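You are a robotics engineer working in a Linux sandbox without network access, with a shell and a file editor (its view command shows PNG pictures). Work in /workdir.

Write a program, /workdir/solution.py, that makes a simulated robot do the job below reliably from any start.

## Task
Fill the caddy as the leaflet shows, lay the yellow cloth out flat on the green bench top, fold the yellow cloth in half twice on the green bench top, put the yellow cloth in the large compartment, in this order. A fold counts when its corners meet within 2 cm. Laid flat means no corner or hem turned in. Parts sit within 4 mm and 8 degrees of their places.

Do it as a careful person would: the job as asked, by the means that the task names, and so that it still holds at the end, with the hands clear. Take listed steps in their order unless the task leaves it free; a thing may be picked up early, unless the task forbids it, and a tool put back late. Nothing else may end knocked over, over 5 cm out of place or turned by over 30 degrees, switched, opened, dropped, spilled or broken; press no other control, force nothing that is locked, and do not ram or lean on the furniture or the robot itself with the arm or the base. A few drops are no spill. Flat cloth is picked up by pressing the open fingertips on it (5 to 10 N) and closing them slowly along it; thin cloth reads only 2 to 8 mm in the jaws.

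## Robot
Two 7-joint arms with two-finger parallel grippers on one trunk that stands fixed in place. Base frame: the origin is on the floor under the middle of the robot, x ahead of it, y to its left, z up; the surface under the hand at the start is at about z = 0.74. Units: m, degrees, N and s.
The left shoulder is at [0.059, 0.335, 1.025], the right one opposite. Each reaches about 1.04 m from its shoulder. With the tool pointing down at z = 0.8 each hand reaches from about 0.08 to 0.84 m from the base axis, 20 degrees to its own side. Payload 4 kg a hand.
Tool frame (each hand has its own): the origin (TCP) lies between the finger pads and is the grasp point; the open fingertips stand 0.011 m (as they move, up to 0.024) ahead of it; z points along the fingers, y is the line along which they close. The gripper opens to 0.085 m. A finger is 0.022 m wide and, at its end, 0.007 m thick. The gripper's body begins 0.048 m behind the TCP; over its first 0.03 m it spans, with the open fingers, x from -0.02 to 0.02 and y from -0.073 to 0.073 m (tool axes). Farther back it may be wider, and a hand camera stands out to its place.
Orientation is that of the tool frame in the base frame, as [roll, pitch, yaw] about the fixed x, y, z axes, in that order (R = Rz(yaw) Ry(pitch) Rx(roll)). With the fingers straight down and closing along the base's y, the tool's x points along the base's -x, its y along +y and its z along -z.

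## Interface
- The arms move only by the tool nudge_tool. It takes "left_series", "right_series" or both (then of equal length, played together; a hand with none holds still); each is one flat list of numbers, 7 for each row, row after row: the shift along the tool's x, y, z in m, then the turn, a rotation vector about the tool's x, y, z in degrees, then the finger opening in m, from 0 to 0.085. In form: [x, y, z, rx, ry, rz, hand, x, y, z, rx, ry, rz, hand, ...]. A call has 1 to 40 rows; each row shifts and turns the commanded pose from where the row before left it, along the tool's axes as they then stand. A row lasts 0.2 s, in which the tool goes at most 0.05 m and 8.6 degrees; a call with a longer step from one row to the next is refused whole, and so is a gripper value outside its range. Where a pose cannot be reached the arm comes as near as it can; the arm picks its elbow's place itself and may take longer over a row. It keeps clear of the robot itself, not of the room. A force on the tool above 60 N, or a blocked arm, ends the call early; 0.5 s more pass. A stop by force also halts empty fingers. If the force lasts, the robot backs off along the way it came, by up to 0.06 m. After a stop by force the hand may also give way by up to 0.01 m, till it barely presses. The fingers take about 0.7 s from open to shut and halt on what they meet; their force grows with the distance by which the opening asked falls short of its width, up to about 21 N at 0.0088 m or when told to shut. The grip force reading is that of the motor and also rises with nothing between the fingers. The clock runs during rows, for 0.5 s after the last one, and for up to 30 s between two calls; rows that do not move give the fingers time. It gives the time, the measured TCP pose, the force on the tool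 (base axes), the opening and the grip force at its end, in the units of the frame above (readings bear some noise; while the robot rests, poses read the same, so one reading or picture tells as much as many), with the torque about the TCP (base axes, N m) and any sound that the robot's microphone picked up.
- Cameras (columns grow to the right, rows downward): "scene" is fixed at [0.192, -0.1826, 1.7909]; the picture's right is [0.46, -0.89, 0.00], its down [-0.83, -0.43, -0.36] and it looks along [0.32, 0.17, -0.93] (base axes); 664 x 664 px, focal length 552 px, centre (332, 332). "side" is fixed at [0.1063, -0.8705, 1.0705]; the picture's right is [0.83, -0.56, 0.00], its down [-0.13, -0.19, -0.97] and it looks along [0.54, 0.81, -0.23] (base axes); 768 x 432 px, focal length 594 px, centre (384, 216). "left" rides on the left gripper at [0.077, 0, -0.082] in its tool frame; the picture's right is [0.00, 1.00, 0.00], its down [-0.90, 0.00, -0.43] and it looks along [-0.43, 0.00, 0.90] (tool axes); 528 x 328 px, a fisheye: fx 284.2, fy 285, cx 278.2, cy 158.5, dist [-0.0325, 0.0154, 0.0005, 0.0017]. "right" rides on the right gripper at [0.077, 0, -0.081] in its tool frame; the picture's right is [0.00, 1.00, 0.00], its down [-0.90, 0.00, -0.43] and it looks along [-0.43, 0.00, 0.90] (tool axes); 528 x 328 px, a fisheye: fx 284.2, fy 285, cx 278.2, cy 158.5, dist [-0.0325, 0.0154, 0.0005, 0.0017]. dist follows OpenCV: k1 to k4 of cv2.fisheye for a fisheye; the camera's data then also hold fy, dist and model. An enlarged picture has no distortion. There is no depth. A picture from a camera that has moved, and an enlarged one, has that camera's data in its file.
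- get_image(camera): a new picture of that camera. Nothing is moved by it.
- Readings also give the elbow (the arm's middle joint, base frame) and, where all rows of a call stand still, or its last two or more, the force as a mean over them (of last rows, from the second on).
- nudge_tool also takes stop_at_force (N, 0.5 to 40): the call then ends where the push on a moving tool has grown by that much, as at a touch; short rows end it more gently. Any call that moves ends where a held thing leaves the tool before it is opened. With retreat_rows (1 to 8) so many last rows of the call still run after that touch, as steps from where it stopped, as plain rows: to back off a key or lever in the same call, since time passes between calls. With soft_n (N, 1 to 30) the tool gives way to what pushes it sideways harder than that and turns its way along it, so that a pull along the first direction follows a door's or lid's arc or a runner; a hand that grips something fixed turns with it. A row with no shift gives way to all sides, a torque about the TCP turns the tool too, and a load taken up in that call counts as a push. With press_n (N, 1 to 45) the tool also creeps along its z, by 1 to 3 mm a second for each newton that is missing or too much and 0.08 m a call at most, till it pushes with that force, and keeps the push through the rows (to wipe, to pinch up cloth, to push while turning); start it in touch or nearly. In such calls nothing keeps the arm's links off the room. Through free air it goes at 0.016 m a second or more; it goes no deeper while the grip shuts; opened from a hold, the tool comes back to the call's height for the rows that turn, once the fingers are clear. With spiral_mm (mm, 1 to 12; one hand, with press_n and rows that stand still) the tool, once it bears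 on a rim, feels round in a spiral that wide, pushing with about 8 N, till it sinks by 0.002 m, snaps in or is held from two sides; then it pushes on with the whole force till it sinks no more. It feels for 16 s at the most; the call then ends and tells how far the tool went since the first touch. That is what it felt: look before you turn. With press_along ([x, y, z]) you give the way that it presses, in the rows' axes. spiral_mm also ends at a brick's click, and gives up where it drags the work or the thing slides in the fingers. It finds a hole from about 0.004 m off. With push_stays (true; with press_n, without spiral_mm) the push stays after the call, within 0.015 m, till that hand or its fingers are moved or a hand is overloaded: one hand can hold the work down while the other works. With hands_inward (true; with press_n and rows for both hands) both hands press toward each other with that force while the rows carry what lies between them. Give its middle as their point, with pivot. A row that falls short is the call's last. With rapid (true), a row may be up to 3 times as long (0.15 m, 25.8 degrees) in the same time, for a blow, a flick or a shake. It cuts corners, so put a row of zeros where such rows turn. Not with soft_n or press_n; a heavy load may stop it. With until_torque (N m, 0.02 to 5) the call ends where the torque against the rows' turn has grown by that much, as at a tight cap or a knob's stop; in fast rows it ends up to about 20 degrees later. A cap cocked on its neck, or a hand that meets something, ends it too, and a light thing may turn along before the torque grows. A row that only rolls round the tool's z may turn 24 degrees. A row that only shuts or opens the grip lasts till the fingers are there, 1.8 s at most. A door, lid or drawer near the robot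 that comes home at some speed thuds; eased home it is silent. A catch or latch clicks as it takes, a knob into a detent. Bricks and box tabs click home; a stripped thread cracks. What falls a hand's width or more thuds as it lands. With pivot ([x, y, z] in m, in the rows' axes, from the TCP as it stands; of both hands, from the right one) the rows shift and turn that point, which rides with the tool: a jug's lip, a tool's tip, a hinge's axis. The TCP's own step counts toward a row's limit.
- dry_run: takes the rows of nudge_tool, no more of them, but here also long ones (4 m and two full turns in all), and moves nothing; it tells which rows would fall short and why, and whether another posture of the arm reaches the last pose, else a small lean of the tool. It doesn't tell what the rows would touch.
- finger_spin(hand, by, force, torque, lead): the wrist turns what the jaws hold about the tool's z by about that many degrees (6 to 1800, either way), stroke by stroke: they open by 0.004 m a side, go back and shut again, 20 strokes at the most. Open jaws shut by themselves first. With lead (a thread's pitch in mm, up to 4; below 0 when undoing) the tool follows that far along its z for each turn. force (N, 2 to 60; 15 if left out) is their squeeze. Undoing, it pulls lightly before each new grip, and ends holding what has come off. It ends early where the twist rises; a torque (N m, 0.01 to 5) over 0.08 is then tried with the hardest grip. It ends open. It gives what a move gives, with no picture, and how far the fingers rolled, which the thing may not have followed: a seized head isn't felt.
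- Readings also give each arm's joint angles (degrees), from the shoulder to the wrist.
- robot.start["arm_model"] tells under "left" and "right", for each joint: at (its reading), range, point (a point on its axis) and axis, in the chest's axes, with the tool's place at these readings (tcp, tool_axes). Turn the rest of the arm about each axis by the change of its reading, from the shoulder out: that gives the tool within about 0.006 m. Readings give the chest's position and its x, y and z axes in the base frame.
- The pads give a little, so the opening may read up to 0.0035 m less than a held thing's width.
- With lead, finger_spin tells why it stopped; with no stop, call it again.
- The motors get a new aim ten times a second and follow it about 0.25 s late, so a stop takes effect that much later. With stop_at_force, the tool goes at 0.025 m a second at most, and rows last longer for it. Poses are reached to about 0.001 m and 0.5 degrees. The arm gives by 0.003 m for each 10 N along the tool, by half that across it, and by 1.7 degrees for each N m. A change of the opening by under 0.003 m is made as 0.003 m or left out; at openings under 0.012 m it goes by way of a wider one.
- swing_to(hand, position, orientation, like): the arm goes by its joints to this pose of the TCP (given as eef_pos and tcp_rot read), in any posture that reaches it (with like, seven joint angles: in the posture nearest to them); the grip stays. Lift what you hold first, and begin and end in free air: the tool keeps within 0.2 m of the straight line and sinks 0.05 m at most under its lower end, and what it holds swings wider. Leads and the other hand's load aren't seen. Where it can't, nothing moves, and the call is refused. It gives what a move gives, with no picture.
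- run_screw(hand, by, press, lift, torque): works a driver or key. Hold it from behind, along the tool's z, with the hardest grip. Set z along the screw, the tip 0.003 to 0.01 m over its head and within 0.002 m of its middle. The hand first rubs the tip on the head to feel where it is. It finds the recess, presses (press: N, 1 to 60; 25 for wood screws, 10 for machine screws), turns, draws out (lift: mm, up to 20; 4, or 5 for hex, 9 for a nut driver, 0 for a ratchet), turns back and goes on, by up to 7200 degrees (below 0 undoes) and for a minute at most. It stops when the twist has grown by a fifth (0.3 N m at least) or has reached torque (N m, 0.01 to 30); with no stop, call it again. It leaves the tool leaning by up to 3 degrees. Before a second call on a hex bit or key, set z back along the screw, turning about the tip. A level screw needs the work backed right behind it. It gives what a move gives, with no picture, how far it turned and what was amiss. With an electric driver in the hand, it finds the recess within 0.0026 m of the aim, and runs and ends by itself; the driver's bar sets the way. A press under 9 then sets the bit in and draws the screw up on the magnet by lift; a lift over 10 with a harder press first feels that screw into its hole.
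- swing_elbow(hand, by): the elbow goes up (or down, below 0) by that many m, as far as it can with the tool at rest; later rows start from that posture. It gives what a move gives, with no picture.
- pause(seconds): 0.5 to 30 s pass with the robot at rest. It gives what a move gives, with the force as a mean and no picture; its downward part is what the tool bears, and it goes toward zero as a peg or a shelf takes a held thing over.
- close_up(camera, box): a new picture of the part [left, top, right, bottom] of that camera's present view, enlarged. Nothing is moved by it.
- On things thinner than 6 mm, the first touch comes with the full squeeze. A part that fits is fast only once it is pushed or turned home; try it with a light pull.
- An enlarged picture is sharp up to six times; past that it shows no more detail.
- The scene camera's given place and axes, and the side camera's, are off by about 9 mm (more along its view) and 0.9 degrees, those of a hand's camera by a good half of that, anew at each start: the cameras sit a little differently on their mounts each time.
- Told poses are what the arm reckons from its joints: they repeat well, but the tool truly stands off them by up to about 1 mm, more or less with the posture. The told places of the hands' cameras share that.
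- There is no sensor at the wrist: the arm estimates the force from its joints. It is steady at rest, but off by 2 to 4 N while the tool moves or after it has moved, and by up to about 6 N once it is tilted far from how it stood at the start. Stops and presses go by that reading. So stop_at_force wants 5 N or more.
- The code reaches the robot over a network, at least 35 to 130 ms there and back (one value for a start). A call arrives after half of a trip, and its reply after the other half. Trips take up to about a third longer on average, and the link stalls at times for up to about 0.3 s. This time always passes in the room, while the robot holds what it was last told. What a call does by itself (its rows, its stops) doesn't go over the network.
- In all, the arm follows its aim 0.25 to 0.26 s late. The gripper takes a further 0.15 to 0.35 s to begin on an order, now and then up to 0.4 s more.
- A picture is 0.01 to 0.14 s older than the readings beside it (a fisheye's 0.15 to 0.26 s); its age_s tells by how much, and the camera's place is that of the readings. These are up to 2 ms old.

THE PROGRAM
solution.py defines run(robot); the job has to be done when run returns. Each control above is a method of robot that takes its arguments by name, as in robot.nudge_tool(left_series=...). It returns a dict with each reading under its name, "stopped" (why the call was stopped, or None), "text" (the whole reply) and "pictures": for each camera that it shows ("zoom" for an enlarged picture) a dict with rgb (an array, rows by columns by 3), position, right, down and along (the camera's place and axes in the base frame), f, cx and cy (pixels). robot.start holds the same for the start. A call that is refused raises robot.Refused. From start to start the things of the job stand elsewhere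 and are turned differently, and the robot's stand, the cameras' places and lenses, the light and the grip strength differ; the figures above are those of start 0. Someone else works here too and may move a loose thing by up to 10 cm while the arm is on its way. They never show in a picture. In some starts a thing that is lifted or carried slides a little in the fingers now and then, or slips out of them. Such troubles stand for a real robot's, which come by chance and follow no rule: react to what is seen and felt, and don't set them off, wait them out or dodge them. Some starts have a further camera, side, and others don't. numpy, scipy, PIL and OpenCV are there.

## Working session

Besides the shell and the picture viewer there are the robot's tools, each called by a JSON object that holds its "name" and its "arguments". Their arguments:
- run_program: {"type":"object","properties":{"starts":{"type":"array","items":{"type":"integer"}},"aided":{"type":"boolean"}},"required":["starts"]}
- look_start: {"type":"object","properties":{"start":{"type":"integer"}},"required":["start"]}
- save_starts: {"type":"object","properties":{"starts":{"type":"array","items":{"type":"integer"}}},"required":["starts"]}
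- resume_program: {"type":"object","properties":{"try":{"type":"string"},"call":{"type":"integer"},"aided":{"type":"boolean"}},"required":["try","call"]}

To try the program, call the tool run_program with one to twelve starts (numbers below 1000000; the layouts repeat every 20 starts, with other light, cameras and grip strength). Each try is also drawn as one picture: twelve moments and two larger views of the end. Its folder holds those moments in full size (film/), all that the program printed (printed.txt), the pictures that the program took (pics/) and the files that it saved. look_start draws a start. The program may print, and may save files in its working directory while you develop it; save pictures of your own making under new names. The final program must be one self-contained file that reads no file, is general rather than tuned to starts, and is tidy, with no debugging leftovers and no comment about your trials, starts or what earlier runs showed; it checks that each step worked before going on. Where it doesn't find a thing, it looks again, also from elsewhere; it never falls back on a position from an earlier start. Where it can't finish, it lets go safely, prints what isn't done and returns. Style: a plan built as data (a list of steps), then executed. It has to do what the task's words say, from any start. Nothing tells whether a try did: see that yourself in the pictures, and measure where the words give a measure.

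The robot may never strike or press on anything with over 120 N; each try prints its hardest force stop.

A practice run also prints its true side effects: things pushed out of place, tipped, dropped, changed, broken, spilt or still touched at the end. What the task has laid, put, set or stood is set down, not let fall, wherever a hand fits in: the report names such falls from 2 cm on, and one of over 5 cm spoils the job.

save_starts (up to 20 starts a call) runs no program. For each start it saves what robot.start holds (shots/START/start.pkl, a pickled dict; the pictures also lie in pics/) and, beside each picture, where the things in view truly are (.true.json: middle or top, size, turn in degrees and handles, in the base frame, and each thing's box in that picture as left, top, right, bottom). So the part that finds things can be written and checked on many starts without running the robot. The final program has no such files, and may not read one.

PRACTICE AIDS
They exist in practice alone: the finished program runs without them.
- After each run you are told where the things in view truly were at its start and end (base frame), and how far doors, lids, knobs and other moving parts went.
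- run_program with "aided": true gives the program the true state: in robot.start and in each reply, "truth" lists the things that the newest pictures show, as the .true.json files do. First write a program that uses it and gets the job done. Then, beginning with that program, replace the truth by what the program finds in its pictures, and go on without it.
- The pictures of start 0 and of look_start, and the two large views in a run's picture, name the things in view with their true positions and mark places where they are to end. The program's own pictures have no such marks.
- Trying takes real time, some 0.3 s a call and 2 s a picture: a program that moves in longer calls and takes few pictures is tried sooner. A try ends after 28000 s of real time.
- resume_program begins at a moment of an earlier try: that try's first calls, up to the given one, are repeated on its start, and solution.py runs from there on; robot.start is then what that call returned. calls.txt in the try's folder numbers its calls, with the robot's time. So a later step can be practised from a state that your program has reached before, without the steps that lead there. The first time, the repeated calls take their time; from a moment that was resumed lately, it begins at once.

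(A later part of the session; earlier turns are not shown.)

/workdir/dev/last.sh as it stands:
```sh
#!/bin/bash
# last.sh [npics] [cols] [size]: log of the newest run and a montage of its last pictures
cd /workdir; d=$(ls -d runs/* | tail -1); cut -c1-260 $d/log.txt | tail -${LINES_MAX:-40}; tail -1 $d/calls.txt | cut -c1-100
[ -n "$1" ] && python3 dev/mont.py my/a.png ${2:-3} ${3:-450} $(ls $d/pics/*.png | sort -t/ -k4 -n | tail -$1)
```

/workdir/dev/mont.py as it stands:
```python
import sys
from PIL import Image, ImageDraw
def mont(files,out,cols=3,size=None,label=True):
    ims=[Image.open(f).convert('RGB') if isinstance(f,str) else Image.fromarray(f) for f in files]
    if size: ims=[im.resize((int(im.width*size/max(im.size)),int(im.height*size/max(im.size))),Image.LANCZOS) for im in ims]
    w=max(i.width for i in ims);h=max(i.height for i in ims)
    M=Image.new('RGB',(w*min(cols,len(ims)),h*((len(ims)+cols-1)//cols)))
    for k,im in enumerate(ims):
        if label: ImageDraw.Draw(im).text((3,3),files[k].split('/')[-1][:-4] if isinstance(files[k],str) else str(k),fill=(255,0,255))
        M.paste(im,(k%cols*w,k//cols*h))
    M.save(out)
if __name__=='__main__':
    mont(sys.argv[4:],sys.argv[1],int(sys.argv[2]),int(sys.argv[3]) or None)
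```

{"name": "resume_program", "arguments": {"try": "028_start0", "call": 103, "aided": true}}

```text
start 0: the program crashed; ended at 231 s after 10 calls; force stops 0; side effects: caddy brush black on the floor; caddy dauber on the floor; caddy tin on the floor; polish cloth is still touched; picture: runs/030_start0/film.png
truly, at the start (base frame, m): wooden caddy middle [0.602, -0.34, 0.755], turned 97.0 degrees; divider middle [0.385, 0.171, 0.758], turned -89.0 degrees; cream shoe brush middle [0.63, -0.097, 0.759], turned 122.0 degrees; black shoe brush middle [0.472, 0.231, 0.759], turned -76.0 degrees; round dauber middle [0.569, 0.365, 0.758], turned 64.0 degrees; red wax tin middle [0.533, 0.113, 0.752], turned -120.0 degrees; yellow cloth middle [0.663, 0.229, 0.763], its own corners [[0.652, 0.242, 0.741], [0.665, 0.139, 0.741], [0.658, 0.328, 0.757], [0.635, 0.34, 0.741]], 21% lying open; green bench top top [0.68, -0.1, 0.74], turned -90.0 degrees; large compartment top [0.544, -0.348, 0.746], turned 97.0 degrees
truly, at the end (base frame, m): wooden caddy middle [0.602, -0.34, 0.755], turned 97.0 degrees; divider middle [0.396, 0.332, 0.744], turned -90.0 degrees; cream shoe brush middle [0.631, -0.097, 0.759], turned 121.0 degrees; round dauber middle [0.271, 0.933, 0.017], turned 158.0 degrees; red wax tin middle [0.287, 0.566, 0.012], turned -48.0 degrees; yellow cloth middle [0.484, 0.111, 0.745], its own corners [[0.415, 0.238, 0.749], [0.454, 0.211, 0.756], [0.462, -0.011, 0.766], [0.436, -0.037, 0.75]], 50% lying open; green bench top top [0.68, -0.1, 0.74], turned -90.0 degrees; large compartment top [0.544, -0.348, 0.746], turned 97.0 degrees
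Traceback (most recent call last):
  File "solution.py", line 539, in run
    rig.move({a:[a.aim.shifted([-0.012,a.sign*0.012,0.025]),a.aim.shifted([0.0,a.sign*0.06,0.12])] for a in (L,R)})
    ~~~~~~~~^^^^^^^^^^^^^^^^^^^^^^^^^^^^^^^^^^^^^^^^^^^^^^^^^^^^^^^^^^^^^^^^^^^^^^^^^^^^^^^^^^^^^^^^^^^^^^^^^^^^^^^
  File "solution.py", line 285, in move
    raise Trouble(f"the {arm.side} arm cannot reach {np.round(goal.pos, 3)}")
<run_path>.Trouble: the left arm cannot reach [0.426 0.23  0.805]
```

```bash
cd /workdir; dev/last.sh 6 3 400
```

```text
[220] scooped left pos [0.6628 0.2231 0.7652] h 139.6 err [0. 0. 0.] F [1.6 2.9 8.4] w 0.0024 q [  1.  60. -19.  65.  17.  58.  21.]
[220] scooped right pos [0.6771 0.0005 0.766 ] h -131.4 err [0. 0. 0.] F [ 1.7 -0.7  7.6] w 0.0016 q [ 20.  67. -17.  47.  12.  62.  17.]
[222] 0.0024 0.0016
[222] [[0.412, 0.235, 0.753], [0.66, 0.226, 0.751], [0.673, 0.004, 0.765], [0.44, -0.037, 0.75]]
[222] [array([-1., -7., 28.]), array([ 2.,  0., 14.])]
[226] [ 0.5  2.3 -0.5] [0.8 0.  0.8] 0.0024 0.0016
[229] [0.7 2.4 0.6] [-0.9  0.6  1.1] 0.0024 0.0016
113 230.5 s nudge_tool
```

View /workdir/my/a.png

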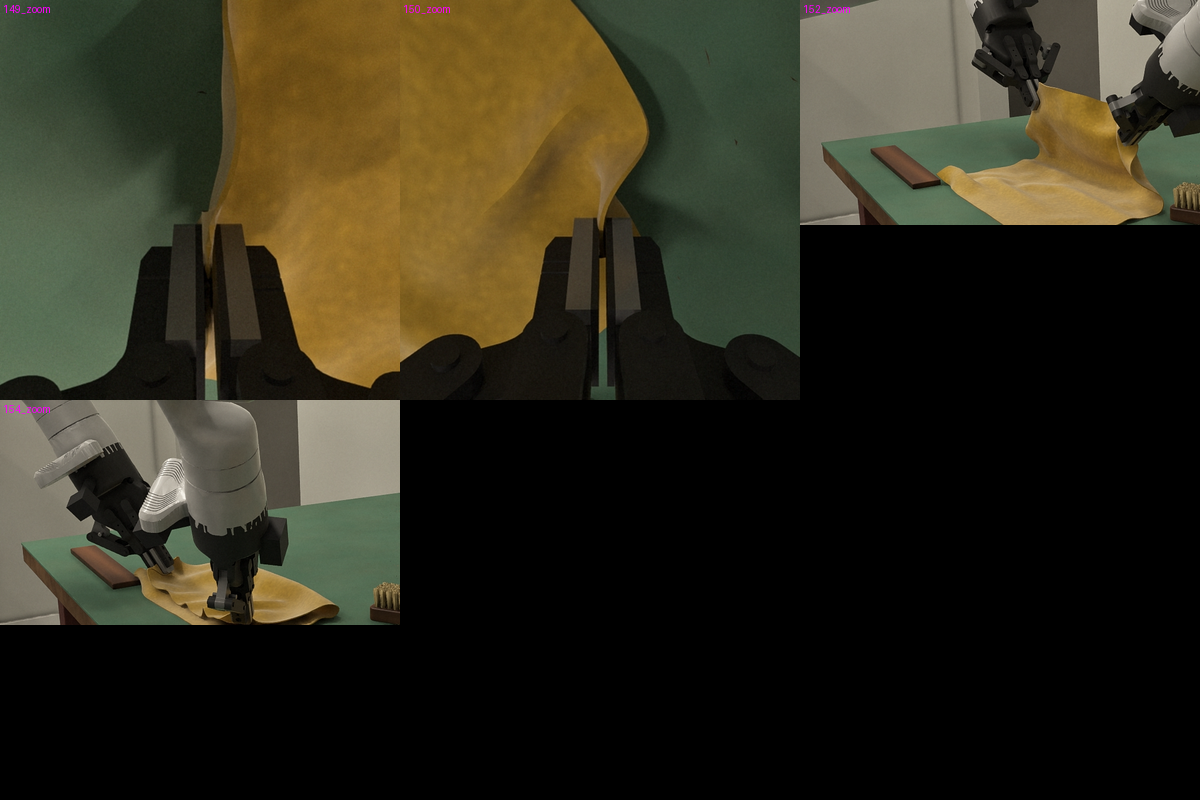

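```bash
cd /workdir; ls dev dev/src; cat dev/build.sh; cat dev/src/10_motion.py
```

```text
dev:
build.sh
cam.py
common.py
dbg.py
e1.py
e2.py
e3.py
e4.py
e5.py
e6.py
kin.py
last.sh
lib.py
mont.py
src
util.py
x0.py

dev/src:
10_motion.py
20_camera.py
#!/bin/bash
# usage: build.sh [experiment.py]  -> /workdir/solution.py
cd /workdir/dev
first=1; : > lib.py
for f in src/*.py; do [ $first = 1 ] || printf '\n\n' >> lib.py; first=0; cat $f >> lib.py; done
if [ -n "$1" ]; then cat lib.py dbg.py $1 > ../solution.py; else cp lib.py ../solution.py; fi
python3 -c "import ast;ast.parse(open('/workdir/solution.py').read())"
"""Fill a shoe care caddy, then spread, fold and stow its cloth, with two arms."""
import itertools
from dataclasses import dataclass, field, replace

import cv2
import numpy as np
from scipy import ndimage
from scipy.optimize import least_squares, minimize
from scipy.spatial import cKDTree
from scipy.spatial.transform import Rotation

SIDES = ("left", "right")
UP = np.array([0.0, 0.0, 1.0])


class Trouble(Exception):
    """A step cannot go on as planned."""


# ---------------------------------------------------------------- geometry

def unit(vector):
    vector = np.asarray(vector, float)
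    return vector / (np.linalg.norm(vector, axis=-1, keepdims=True) + 1e-12)


def length(vector):
    return np.linalg.norm(vector, axis=-1)


def wrap(angle, period=360.0):
    return (angle + period / 2) % period - period / 2


def bearing(vector):
    return float(np.degrees(np.arctan2(vector[1], vector[0])))


def toward(angle):
    return np.array([np.cos(np.radians(angle)), np.sin(np.radians(angle))])


def across(vector):
    """The vector turned a quarter turn to the left."""
    vector = np.asarray(vector)
    return np.stack([-vector[..., 1], vector[..., 0]], -1)


def cross2(a, b):
    return a[..., 0] * b[..., 1] - a[..., 1] * b[..., 0]


def at_height(points, z):
    points = np.asarray(points, float)[..., :2]
    return np.concatenate([points, np.broadcast_to(z, points.shape[:-1])[..., None]], -1)


def spin(angle):
    c, s = toward(angle)
    return np.array([[c, -s, 0.0], [s, c, 0.0], [0.0, 0.0, 1.0]])


def turn_matrix(rotvec):
    return cv2.Rodrigues(np.asarray(rotvec, float))[0]


def turn_vector(matrix):
    return Rotation.from_matrix(matrix).as_rotvec()


FINGERS_DOWN = np.diag([-1.0, 1.0, -1.0])


@dataclass(frozen=True)
class Pose:
    """A tool pose: the hand's camera looks along `heading`; `lean` tips the tool about the base's x and y."""
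    pos: np.ndarray
    heading: float = 0.0
    lean: np.ndarray = field(default_factory=lambda: np.zeros(2))

    @property
    def axes(self):
        return turn_matrix(np.radians([*self.lean, 0.0])) @ spin(self.heading) @ FINGERS_DOWN

    @staticmethod
    def from_axes(pos, axes):
        pivot = np.cross(-UP, axes[:, 2])
        lean = unit(pivot) * np.arctan2(length(pivot), -axes[2, 2])
        upright = turn_matrix(-lean) @ axes
        return Pose(np.array(pos, float), bearing(-upright[:, 0]), np.degrees(lean[:2]))

    def shifted(self, shift):
        return replace(self, pos=self.pos + shift)

    def at(self, z):
        return replace(self, pos=at_height(self.pos, z))

    def blend(self, other, share):
        return Pose(self.pos + share * (other.pos - self.pos),
                    self.heading + share * (other.heading - self.heading),
                    self.lean + share * (other.lean - self.lean))


def lean_toward(direction, angle):
    """The lean that swings the fingertips toward a level direction."""
    return -across(unit(np.asarray(direction)[:2])) * angle


# ---------------------------------------------------------------- arms

class Arm:
    """One arm's kinematics, its commanded pose and its latest readings."""

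    ELBOW_CHOICES = (-30, -10, -50, 10, -70, 30)

    def __init__(self, side, start):
        self.side = side
        self.sign = 1.0 if side == "left" else -1.0
        model = start["arm_model"][side]
        chest, origin = np.array(start["chest axes"]).T, np.array(start["chest position"])
        self.reference = np.radians(model["at"])
        self.limits = np.radians(model["range"])
        self.points = np.array(model["point"]) @ chest.T + origin
        self.pivots = unit(np.array(model["axis"]) @ chest.T)
        self.tcp = chest @ model["tcp"] + origin
        self.tool = Rotation.from_matrix(chest @ np.array(model["tool_axes"]).T).as_matrix()
        tip, self.straight_axes, joints, _ = self.forward(np.zeros(7))
        self.shoulder = at_height(joints[0], joints[1][2])
        self.links = np.diff([joints[1][2], joints[3][2], joints[5][2], tip[2]])
        self.take_readings(start)
        self.aim = self.pose
        self.opening = min(self.width, 0.085)

    def take_readings(self, reply):
        axes = Rotation.from_euler("xyz", reply[f"{self.side}_tcp_rot"], degrees=True).as_matrix()
        self.pose = Pose.from_axes(reply[f"{self.side}_eef_pos"], axes)
        self.joints = np.radians(reply[f"{self.side}_joint angles"])
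        self.width = reply[f"{self.side}_grip_width"]
        self.force = np.array(reply.get(f"{self.side}_mean force", reply[f"{self.side}_contact_force"]))

    def forward(self, joints):
        turn, shift, points, pivots = np.eye(3), np.zeros(3), [], []
        for angle, point, pivot in zip(joints - self.reference, self.points, self.pivots):
            points.append(turn @ point + shift)
            pivots.append(turn @ pivot)
            step = turn_matrix(pivot * angle)
            shift = shift + turn @ (point - step @ point)
            turn = turn @ step
        return turn @ self.tcp + shift, turn @ self.tool, np.array(points), np.array(pivots)

    def settle(self, joints, pose):
        """The nearest joint angles that give the pose, or None."""
        goal = pose.axes
        for _ in range(12):
            tip, axes, points, pivots = self.forward(joints)
            error = np.concatenate([pose.pos - tip, 0.3 * cv2.Rodrigues(goal @ axes.T)[0].ravel()])
            if length(error) < 3e-4:
                return joints
            jacobian = np.vstack([np.cross(pivots, tip - points).T, 0.3 * pivots.T])
            step = jacobian.T @ np.linalg.solve(jacobian @ jacobian.T + 1e-5 * np.eye(6), error)
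            joints = joints + step * min(1.0, 0.4 / np.abs(step).max())
        return None

    def margin(self, joints):
        """Degrees left to the nearest joint limit."""
        return float(np.degrees(np.minimum(joints - self.limits[:, 0], self.limits[:, 1] - joints).min()))

    def posture_with(self, pose, elbow):
        """Joint angles for a pose with the third joint at about `elbow` degrees, or None."""
        upper, fore, hand = self.links
        reach = pose.pos - hand * pose.axes[:, 2] - self.shoulder
        bend = (reach @ reach - upper ** 2 - fore ** 2) / (2 * upper * fore)
        if abs(bend) > 0.995:
            return None
        q3, q4 = np.radians(elbow), np.arccos(bend)
        out, aside, along = fore * np.sin(q4) * np.cos(q3), fore * np.sin(q4) * np.sin(q3), upper + fore * bend
        if abs(reach[2]) > np.hypot(out, along):
            return None
        q2 = np.arccos(reach[2] / np.hypot(out, along)) - np.arctan2(out, along)
        ahead = out * np.cos(q2) + along * np.sin(q2)
        q1 = np.arctan2(aside, ahead) - self.sign * np.arctan2(reach[1], reach[0])
        joints = np.array([q1, q2, q3, q4, 0.0, 0.0, 0.0])
        wrist = self.straight_axes @ self.forward(joints)[1].T @ pose.axes @ self.straight_axes.T
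        joints[4:] = (self.sign * np.arctan2(wrist[1, 2], wrist[0, 2]), np.arccos(np.clip(wrist[2, 2], -1, 1)),
                      self.sign * np.arctan2(wrist[2, 1], -wrist[2, 0]))
        return self.settle(joints, pose)

    def posture(self, pose, margin=8.0):
        """Comfortable joint angles for a pose, or None."""
        for elbow in self.ELBOW_CHOICES:
            joints = self.posture_with(pose, elbow)
            if joints is not None and self.margin(joints) >= margin:
                return joints
        return None

    def follow(self, joints, poses, margin=3.0):
        """The joint angles after running through the poses, or None where a joint runs out."""
        for pose in poses:
            joints = self.settle(joints, pose)
            if joints is None or self.margin(joints) < margin:
                return None
        return joints

    def wind(self, joints, start, goal):
        """The goal with its heading unwrapped for a straight move from start, and the joints there."""
        short = wrap(goal.heading - start.heading)
        for change in (short, short - np.copysign(360.0, short)):
            end = replace(goal, heading=start.heading + change)
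            count = 1 + int(max(length(end.pos - start.pos) / 0.08, abs(change) / 30,
                                length(end.lean - start.lean) / 20))
            poses = [start.blend(end, (k + 1) / count) for k in range(count)]
            reached = self.follow(joints, poses, min(3.0, self.margin(joints)))
            if reached is not None:
                return end, reached
        return None, None


def eased(count):
    """Shares of a move after each of its rows, starting and ending gently."""
    ramp = np.arange(1, count + 1)
    speed = np.minimum(np.minimum(ramp, ramp[::-1]) / 2.5, 1.0)
    return np.cumsum(speed) / speed.sum()


def rows_needed(start, goal, speed):
    steps = max(length(goal.pos - start.pos) / (0.2 * speed),
                (abs(goal.heading - start.heading) + length(goal.lean - start.lean)) / 8.0)
    return next(n for n in itertools.count(max(1, int(steps))) if np.diff(eased(n), prepend=0).max() * steps <= 1)


class Rig:
    """The robot's controls, in base-frame poses."""

    def __init__(self, robot):
        self.robot = robot
        self.arms = {side: Arm(side, robot.start) for side in SIDES}
        self.left, self.right = self.arms["left"], self.arms["right"]

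    def other(self, arm):
        return self.right if arm is self.left else self.left

    def call(self, control, **arguments):
        reply = getattr(self.robot, control)(**arguments)
        for arm in self.arms.values():
            arm.take_readings(reply)
        return reply

    def rest(self, seconds=0.5):
        self.call("pause", seconds=seconds)

    def play(self, tracks, **options):
        """Runs {arm: [(pose, opening), ...]} row by row; returns why it stopped, or None."""
        total = len(next(iter(tracks.values())))
        size = int(np.ceil(total / np.ceil(total / 40)))
        for first in range(0, total, size):
            series = {}
            for arm, track in tracks.items():
                rows = []
                for pose, opening in track[first:first + size]:
                    axes = arm.aim.axes
                    rows += [*(axes.T @ (pose.pos - arm.aim.pos)), *np.degrees(turn_vector(axes.T @ pose.axes)),
                             min(max(opening, 0.0), 0.085)]
                    arm.aim, arm.opening = pose, opening
                series[f"{arm.side}_series"] = [round(float(value), 6) for value in rows]
            stopped = self.call("nudge_tool", **series, **options)["stopped"]
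            for arm in tracks:
                off = np.degrees(length(turn_vector(arm.aim.axes.T @ arm.pose.axes)))
                if stopped or "press_n" in options or length(arm.aim.pos - arm.pose.pos) > 0.008 or off > 3:
                    arm.aim = arm.pose
            if stopped:
                return stopped
        return None

    def move(self, routes, speed=0.2, openings=None, still=0, **options):
        """Moves {arm: [poses]} along straight legs, the arms in step; returns why it stopped, or None."""
        openings = {arm: (openings or {}).get(arm, arm.opening) for arm in routes}
        tracks = {arm: [] for arm in routes}
        last = {arm: (arm.aim, arm.joints) for arm in routes}
        for goals in zip(*routes.values()):
            legs = {}
            for arm, goal in zip(routes, goals):
                start, joints = last[arm]
                last[arm] = arm.wind(joints, start, goal)
                if last[arm][0] is None:
                    raise Trouble(f"the {arm.side} arm cannot reach {np.round(goal.pos, 3)}")
                legs[arm] = (start, last[arm][0])
            count = max(rows_needed(start, goal, speed) for start, goal in legs.values())
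            for arm, (start, goal) in legs.items():
                tracks[arm] += [(start.blend(goal, share), openings[arm]) for share in eased(count)]
        for track in tracks.values():
            track += track[-1:] * still
        return self.play(tracks, **options)

    def go(self, arm, *poses, opening=None, **options):
        return self.move({arm: poses}, openings=None if opening is None else {arm: opening}, **options)

    def grip(self, openings, rows=1):
        """Changes the openings {arm: opening} in so many rows, with the tools at rest."""
        self.play({arm: [(arm.aim, value) for value in np.linspace(arm.opening, opening, rows + 1)[1:]]
                   for arm, opening in openings.items()})

    def swing(self, arm, pose, joints):
        """Goes by the joints to a pose, in the posture given."""
        angles = Rotation.from_matrix(pose.axes).as_euler("xyz", degrees=True)
        reply = self.call("swing_to", hand=arm.side, position=[float(v) for v in pose.pos],
                          orientation=[float(v) for v in angles], like=[float(v) for v in np.degrees(joints)])
        arm.aim = arm.pose if reply["stopped"] or length(arm.pose.pos - pose.pos) > 0.008 else pose
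        return reply["stopped"]
```

```bash
cd /workdir; cat dev/src/20_camera.py; cat dev/common.py; cat dev/dbg.py; cat dev/util.py; cat dev/last.sh
```

```text
# ---------------------------------------------------------------- cameras

class View:
    """A picture with its camera; `mount` corrects the told pose (shift and turn, in the camera's axes)."""

    def __init__(self, picture, mount=np.zeros(6)):
        self.picture = picture
        self.rgb = picture["rgb"]
        told = np.array([picture["right"], picture["down"], picture["along"]]).T
        left, _, right = np.linalg.svd(told)
        self.told_axes, self.told_origin = left @ right, np.array(picture["position"], float)
        self.focal = np.array([picture["f"], picture.get("fy", picture["f"])])
        self.centre = np.array([picture["cx"], picture["cy"]]) - 0.5
        self.fisheye = picture.get("dist") if picture.get("model") == "fisheye" else None
        self.remount(mount)

    def remount(self, mount):
        self.origin = self.told_origin + self.told_axes @ mount[:3]
        self.axes = self.told_axes @ turn_matrix(mount[3:])
        return self

    def _stretch(self, angle):
        return 1 + sum(k * angle ** (2 * n + 2) for n, k in enumerate(self.fisheye))

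    def project(self, points):
        local = (np.asarray(points) - self.origin) @ self.axes
        flat = local[..., :2] / np.maximum(local[..., 2:], 1e-3)
        if self.fisheye is not None:
            radius = length(flat)[..., None] + 1e-9
            angle = np.arctan(radius)
            flat = flat * angle * self._stretch(angle) / radius
        return flat * self.focal + self.centre

    def rays(self, pixels):
        flat = (np.asarray(pixels, float) - self.centre) / self.focal
        if self.fisheye is not None:
            radius = length(flat)[..., None] + 1e-9
            angle = radius
            for _ in range(5):
                angle = radius / self._stretch(angle)
            flat = flat * np.tan(angle) / radius
        return at_height(flat, 1.0) @ self.axes.T

    def on_level(self, pixels, z):
        rays = self.rays(pixels)
        return self.origin + rays * (z - self.origin[2]) / np.minimum(rays[..., 2:], -1e-3)

    def contains(self, pixels, border=3):
        size = np.array(self.rgb.shape[1::-1])
        return np.all((pixels >= border) & (pixels <= size - 1 - border), axis=-1)


def sample(image, pixels):
    """Bilinear samples of an image at (column, row) positions."""
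    flat = np.asarray(pixels, np.float32).reshape(-1, 2)
    padded = np.resize(flat, (-(-len(flat) // 512), 512, 2))
    values = cv2.remap(image, padded, None, cv2.INTER_LINEAR, borderMode=cv2.BORDER_CONSTANT)
    return values.reshape(-1, *image.shape[2:])[:len(flat)].reshape(*np.shape(pixels)[:-1], *image.shape[2:])


def snap_to_edges(view, image, points, tangents, inward, reach):
    """Finds, near each model point, the step up of `image` toward `inward`.

    Returns the pixels found, the picture's normals there and the steepness of each step.
    """
    pixels = view.project(points)
    along = unit(view.project(points + 1e-3 * tangents) - pixels)
    normals = across(along)
    normals *= np.sign(np.sum(normals * (view.project(points + 1e-3 * inward) - pixels), -1))[:, None]
    offsets = np.arange(-np.ceil(reach) - 2, np.ceil(reach) + 2.1, 0.5)
    grid = pixels[:, None] + offsets[:, None] * normals[:, None]
    profiles = np.mean([sample(image, grid + slide * along[:, None]) for slide in (-2, -1, 0, 1, 2)], axis=0)
    slope = ndimage.gaussian_filter1d(profiles, 1.3, axis=1, order=1, mode="nearest")
    peaks = (slope >= np.roll(slope, 1, 1)) & (slope >= np.roll(slope, -1, 1)) & (np.abs(offsets) <= reach)
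    best = np.argmax(np.where(peaks, slope, 0) * np.exp(-0.5 * (offsets / reach) ** 2), axis=1)
    best = np.clip(best, 1, len(offsets) - 2)
    rows = np.arange(len(points))
    before, top, after = (slope[rows, best + k] for k in (-1, 0, 1))
    fine = np.clip(0.25 * (before - after) / np.minimum(before - 2 * top + after, -1e-9), -0.5, 0.5)
    seen = peaks[rows, best] & view.contains(grid[:, 0]) & view.contains(grid[:, -1])
    return pixels + (offsets[best] + fine)[:, None] * normals, normals, np.where(seen, 2 * top, 0.0)
def park(rig,arm):
    p=Pose(arm.shoulder+[0.13,arm.sign*0.29,0.10],arm.sign*110)
    rig.swing(arm,p,arm.posture(p))
def view_pose(target,dist,heading,pitch=0):
    p=Pose(np.zeros(3),heading,lean_toward(toward(heading),pitch))
    along=p.axes@unit([-0.30,0,0.95])
    return p.shifted(target-dist*along-p.axes@[0.077,0,-0.082])
def tip(w): return -0.0367+np.sqrt(0.0605**2-(w/2-0.0052)**2)
def reachable_pose(arm,pos,headings,zs,leans=(0,8,16,24,-10,-20)):
    out=pos[:2]-arm.shoulder[:2]
    for lean in leans:
        c=[Pose(at_height(pos,zs[0]),h,lean_toward(out,lean)) for h in headings]
        c=[q for q in c if all(arm.posture(q.at(z),10) is not None for z in zs)]
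        if c: return min(c,key=lambda q:abs(wrap(q.heading-arm.sign*110)))
def clear(rig):
    T={t['name']:t for t in rig.robot.start['truth']}; L=rig.left
    g=np.array(T['green bench top']['top'])
    for n,w in (('divider',0.008),('cream shoe brush',0.035),('black shoe brush',0.035),('round dauber',0.036),('red wax tin',0.036)):
        t=T.get(n)
        if t is None: continue
        p=np.array(t['centre']); hs=[t['yaw'],t['yaw']+180] if n[0]!='r' else [90,150,30]
        q=reachable_pose(L,p,hs,(0.772,0.88))
        if q is None: log('skip',n); continue
        try:
            rig.go(L,q.at(0.88),q,opening=w+0.03,speed=0.24); rig.grip({L:0.0})
            rig.go(L,q.at(0.88),Pose(np.array([0.47,g[1]+0.76,0.88]),q.heading),speed=0.24); rig.grip({L:0.06})
        except Trouble as e: log(e)
def cloth(robot,tag,cam='scene'):
    robot.get_image(camera=cam); t=truth('cloth')
    if t is None: log(tag,'not seen'); return None
    c=np.array(t['own_corners']); log(tag,t['own_corners'],'open',t['lies_open'],'top',t['top_z'],'sides',(length(c-np.roll(c,1,0))*1000).round())
    return c
def pinch(rig,poses,opening=0.035,force=7,rows=6):
    rig.move({a:[p.at(0.80),p.at(0.74+tip(opening)+0.004)] for a,p in poses.items()},openings={a:opening for a in poses},speed=0.15)
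    rig.play({a:[(a.aim,opening)]*5+[(a.aim,w) for w in np.linspace(opening,0,rows+1)[1:]]+[(a.aim,0.0)]*2 for a in poses},press_n=force)
    for a in poses: show(a,'pinched')
def overhead(rig,arm,c,d=0.36):
    for h in (20,60,100,0,140):
      for pitch in (0,10,20):
        p=view_pose(at_height(c,0.74),d,arm.sign*h,pitch)
        if arm.posture(p) is not None:
            rig.go(arm,p,still=3,opening=0.085); rig.robot.close_up(camera=arm.side,box=[130,0,426,296]); return
def pinch_corner(rig,arm,p,c,inset=0.014,sideways=False,**k):
    d=unit((c-p)[:2]); p=p[:2]+d*inset; h=bearing(d)+(0 if sideways else 90)
    q=reachable_pose(arm,at_height(p,0),[h,h+180],(0.76,0.9))
    rig.go(arm,q.at(0.86)); pinch(rig,{arm:q},**k); return q
def P(arm,x,y,z,h):
    q=reachable_pose(arm,np.array([x,y,z]),[h],(z,),leans=(0,8,16,24,32,45,-10,-20))
    if q is None: raise Trouble(f'no pose {x,y,z,h}')
    return q
def hand(robot,arm,box=[190,170,366,328]): robot.close_up(camera=arm.side,box=box)
def tip_pose(arm,p,d,inset=0.012,tilt=5,op=0.04):
  for pitch in (0,10,-10,20,-20,30,-30,40,-40):
    c=[]
    for h in (90,-90):
        A=turn_matrix(np.radians([*lean_toward(d,tilt),0]))@turn_matrix(np.radians([*(d*pitch),0]))@spin(bearing(d)+h)@FINGERS_DOWN
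        q=Pose.from_axes(at_height(p[:2]+d*inset,0.74),A); q=q.shifted(-A[:,2]*tip(op)+[0,0,0.001+op/2*np.sin(np.radians(abs(tilt)))+0.008*np.sin(np.radians(abs(pitch)))])
        j=arm.posture(q)
        if j is not None and arm.posture(q.shifted([0,0,0.08])) is not None: c.append((abs(j[6]),q))
    if c: log('pitch',pitch); return min(c,key=lambda t:t[0])[1]
  raise Trouble('no tip pose')
def nip(rig,qs,op=0.04,f=8,rows=6):
    rig.move({a:[q.shifted([0,0,0.035]),q] for a,q in qs.items()},openings={a:op for a in qs},speed=0.2)
    rig.play({a:[(q,op)]*5+[(q,w) for w in np.linspace(op,0,rows+1)[1:]]+[(q,0.0)] for a,q in qs.items()},press_n=f)
    for a in qs: show(a,'nipped')
def T(arm,tip_pos,h,lean=(0,0)):
    tip_pos=np.array(tip_pos,float); out=tip_pos[:2]-arm.shoulder[:2]
    for k in sorted(range(-50,61,5),key=abs):
        q=Pose(tip_pos,h,np.array(lean,float)+lean_toward(out,k)); q=q.shifted(-q.axes[:,2]*0.0236)
        if arm.posture(q,10) is not None: return q
    raise Trouble(f'no pose {tip_pos}')
def corner_pose(arm,tip_pos,hem,body,phi,bend,flip=1,pitch=0):
    """hem: level unit vector toward the other hand; body: level direction of trailing; phi: cloth's angle from hanging."""
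    hem=at_height(hem,0); down=-UP*np.cos(np.radians(phi))+at_height(body,0)*np.sin(np.radians(phi))
    D=unit(hem+down); X=unit(down-hem)*flip
    n=np.cross(D,X); n=n*np.sign(-n[2]+1e-6*(-n[:2]@body))
    Z=D*np.cos(np.radians(bend))+n*np.sin(np.radians(bend))
    A=np.array([X,np.cross(Z,X),Z]).T@turn_matrix(np.radians([0,pitch,0]))
    return Pose.from_axes(tip_pos-A[:,2]*0.0236,A)
def sideshot(robot,p,r=0.05):
    v=View(SIDE[0]); u=v.project(p); k=r*v.focal[0]/length(p-v.origin)
    robot.close_up(camera='side',box=[float(x) for x in (u[0]-k,u[1]-k*0.8,u[0]+k,u[1]+k*0.4)])
SIDE=[]
def scoop(rig,qs,ds,op=0.056,f=8,rows=8):
    """qs: final (closed) poses; ds: inward directions."""
    at=lambda a,w: qs[a].shifted(at_height(-ds[a]*w/2,0))
    dz=[0,0,tip(op)-0.0236]
    rig.move({a:[at(a,op).shifted([0,0,0.03]),at(a,op).shifted(dz)] for a in qs},openings={a:op for a in qs},speed=0.2)
    ws=[op]*4+list(np.linspace(op,0,rows+1)[1:])+[0]
    lag=[op]*2+ws[:-2]
    rig.play({a:[(at(a,v).shifted(dz),w) for w,v in zip(ws+[0,0],lag+[0,0])] for a in qs},press_n=f)
    for a in qs: show(a,'scooped')


# ---- development helpers
import pickle, time
np.set_printoptions(precision=4, suppress=True, linewidth=220)
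SHOTS = []
LOG = open('log.txt', 'w')
def log(*a):
    print('[%.0f]' % LAST.get('clock', 0), *a, file=LOG, flush=True)
LAST = {}
class Spy:
    def __init__(s, robot):
        s.robot = robot; s.start = robot.start; s.Refused = robot.Refused; s.n = 0; s.verbose = False
        LAST.update(robot.start)
    def __getattr__(s, name):
        def f(**kw):
            r = getattr(s.robot, name)(**kw); s.n += 1
            LAST.update(r)
            if name in ('get_image', 'close_up'):
                SHOTS.append(dict(n=s.n, cam=kw['camera'], pic=list(r['pictures'].values())[0], truth=r.get('truth'),
                                  read={k: v for k, v in LAST.items() if k not in ('pictures', 'text', 'truth', 'arm_model')}))
            if r.get('stopped') or any('sound' in k or 'heard' in k for k in r):
                if s.verbose or 'changed by as much' not in str(r.get('stopped')):
                    log('  !', s.n, name, str(r.get('stopped'))[:150], {k: v for k, v in r.items() if 'sound' in k or 'heard' in k})
            return r
        return f
def truth(name):
    for t in LAST.get('truth') or []:
        if name in t['name']: return t
def show(arm, tag=''):
    log(tag, arm.side, 'pos', arm.pose.pos, 'h %.1f' % arm.pose.heading, 'err', ((arm.pose.pos - arm.aim.pos) * 1000).round(1), 'F', arm.force, 'w', arm.width, 'q', np.degrees(arm.joints).round())
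def save_shots():
    pickle.dump(SHOTS, open('shots.pkl', 'wb'))
from lib import *
import json,glob,pickle,os
from PIL import Image
from mont import mont
np.set_printoptions(precision=4,suppress=True,linewidth=220)
def loadpic(f):
    p=json.load(open(f[:-4]+'.json')); p['rgb']=np.array(Image.open(f).convert('RGB')); p['file']=f; return p
def runpics(d,pat='*'): return [loadpic(f) for f in sorted(glob.glob(f'/workdir/runs/{d}/pics/{pat}.png'),key=lambda f:int(os.path.basename(f).split('_')[0]))]
def start_truth(i):
    T={}
    for f in glob.glob(f'/workdir/shots/{i}/pics/*.true.json'):
        for t in json.load(open(f))['things']: T[t['name']]=t
    return T
def dots(im,uv,col=(0,255,255),k=1):
    for u in uv:
        if np.all(np.abs(u)<5000): cv2.circle(im,(int(round(((u[0]+.5)*k-.5)*16)),int(round(((u[1]+.5)*k-.5)*16))),16,col,-1,cv2.LINE_AA,4)
#!/bin/bash
# last.sh [npics] [cols] [size]: log of the newest run and a montage of its last pictures
cd /workdir; d=$(ls -d runs/* | tail -1); cut -c1-260 $d/log.txt | tail -${LINES_MAX:-40}; tail -1 $d/calls.txt | cut -c1-100
[ -n "$1" ] && python3 dev/mont.py my/a.png ${2:-3} ${3:-450} $(ls $d/pics/*.png | sort -t/ -k4 -n | tail -$1)
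```

```bash
cd /workdir; diff dev/common.py dev/e6.py | sed 's/^> //' ; ls runs | tail -5; tail -5 runs/030_start0/calls.txt | cut -c1-150; tail -20 runs/030_start0/log.txt | cut -c1-220
```

```text
92a93,118
def run(robot):
  robot=Spy(robot); rig=Rig(robot); L,R=rig.left,rig.right
  try:
    C=np.array(truth('cloth')['own_corners'])[:,:2]; c=C.mean(0)
    src={L:C[1],R:C[2]}; dst={L:np.array([0.408,0.242]),R:np.array([0.424,-0.044])}
    hem=unit(C[1]-C[2]); body=-across(hem); ds={a:unit(-body-a.sign*hem) for a in (L,R)}; D=0.052
    pit={L:0,R:6}
    qs={a:corner_pose(a,at_height(src[a]+ds[a]*D,0.7425),-a.sign*hem,body,-90,88,-1,pit[a]) for a in (L,R)}
    scoop(rig,qs,ds)
    rig.move({a:[q.shifted([0,0,0.02])] for a,q in qs.items()},still=2); log(L.width,R.width)
    hand(robot,L,[170,70,386,286]);hand(robot,R,[170,70,386,286]); log(truth('cloth')['own_corners'])
    if min(L.width,R.width)<0.0007: return
    log([(a.pose.axes.T@(np.array(truth('cloth')['own_corners'][k])-a.pose.pos)*1000).round() for a,k in ((L,1),(R,2))])
    def both(s,z,phi,bend,i=D*0.707):
        return {a:corner_pose(a,at_height((src[a]-body*i)*(1-s)+(dst[a]+body*i)*s-a.sign*hem*(i-0.002),z),-a.sign*hem,body,phi,bend,-1,pit[a]) for a in (L,R)}
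    W=[both(0.2,0.80,-40,35),both(0.5,0.835,0,0)]
    rig.move({a:[w[a] for w in W] for a in (L,R)},speed=0.12,still=1); log(L.force,R.force,L.width,R.width)
    robot.close_up(camera='side',box=[130,130,350,280])
    W=[both(0.8,0.80,50,30),both(1,0.760,90,60)]
    rig.move({a:[w[a] for w in W] for a in (L,R)},speed=0.12,still=1); log(L.force,R.force,L.width,R.width)
    robot.close_up(camera='side',box=[130,130,350,280])
    rig.grip({L:0.03,R:0.03},1)
    rig.move({a:[a.aim.shifted([-0.012,a.sign*0.012,0.025]),a.aim.shifted([0.0,a.sign*0.06,0.12])] for a in (L,R)})
    rig.go(R,Pose(np.array([0.45,-0.25,0.98]),-110))
    C=cloth(robot,'laid'); overhead(rig,L,C.mean(0),0.40)
  finally: save_shots()
026_start0
027_start0
028_start0
029_start0
030_start0
109 225.7 s nudge_tool
110 225.8 s close_up
111 229.3 s nudge_tool
112 229.4 s close_up
113 230.5 s nudge_tool
[220] scooped left pos [0.6628 0.2231 0.7652] h 139.6 err [0. 0. 0.] F [1.6 2.9 8.4] w 0.0024 q [  1.  60. -19.  65.  17.  58.  21.]
[220] scooped right pos [0.6771 0.0005 0.766 ] h -131.4 err [0. 0. 0.] F [ 1.7 -0.7  7.6] w 0.0016 q [ 20.  67. -17.  47.  12.  62.  17.]
[222] 0.0024 0.0016
[222] [[0.412, 0.235, 0.753], [0.66, 0.226, 0.751], [0.673, 0.004, 0.765], [0.44, -0.037, 0.75]]
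[222] [array([-1., -7., 28.]), array([ 2.,  0., 14.])]
[226] [ 0.5  2.3 -0.5] [0.8 0.  0.8] 0.0024 0.0016
[229] [0.7 2.4 0.6] [-0.9  0.6  1.1] 0.0024 0.0016
```

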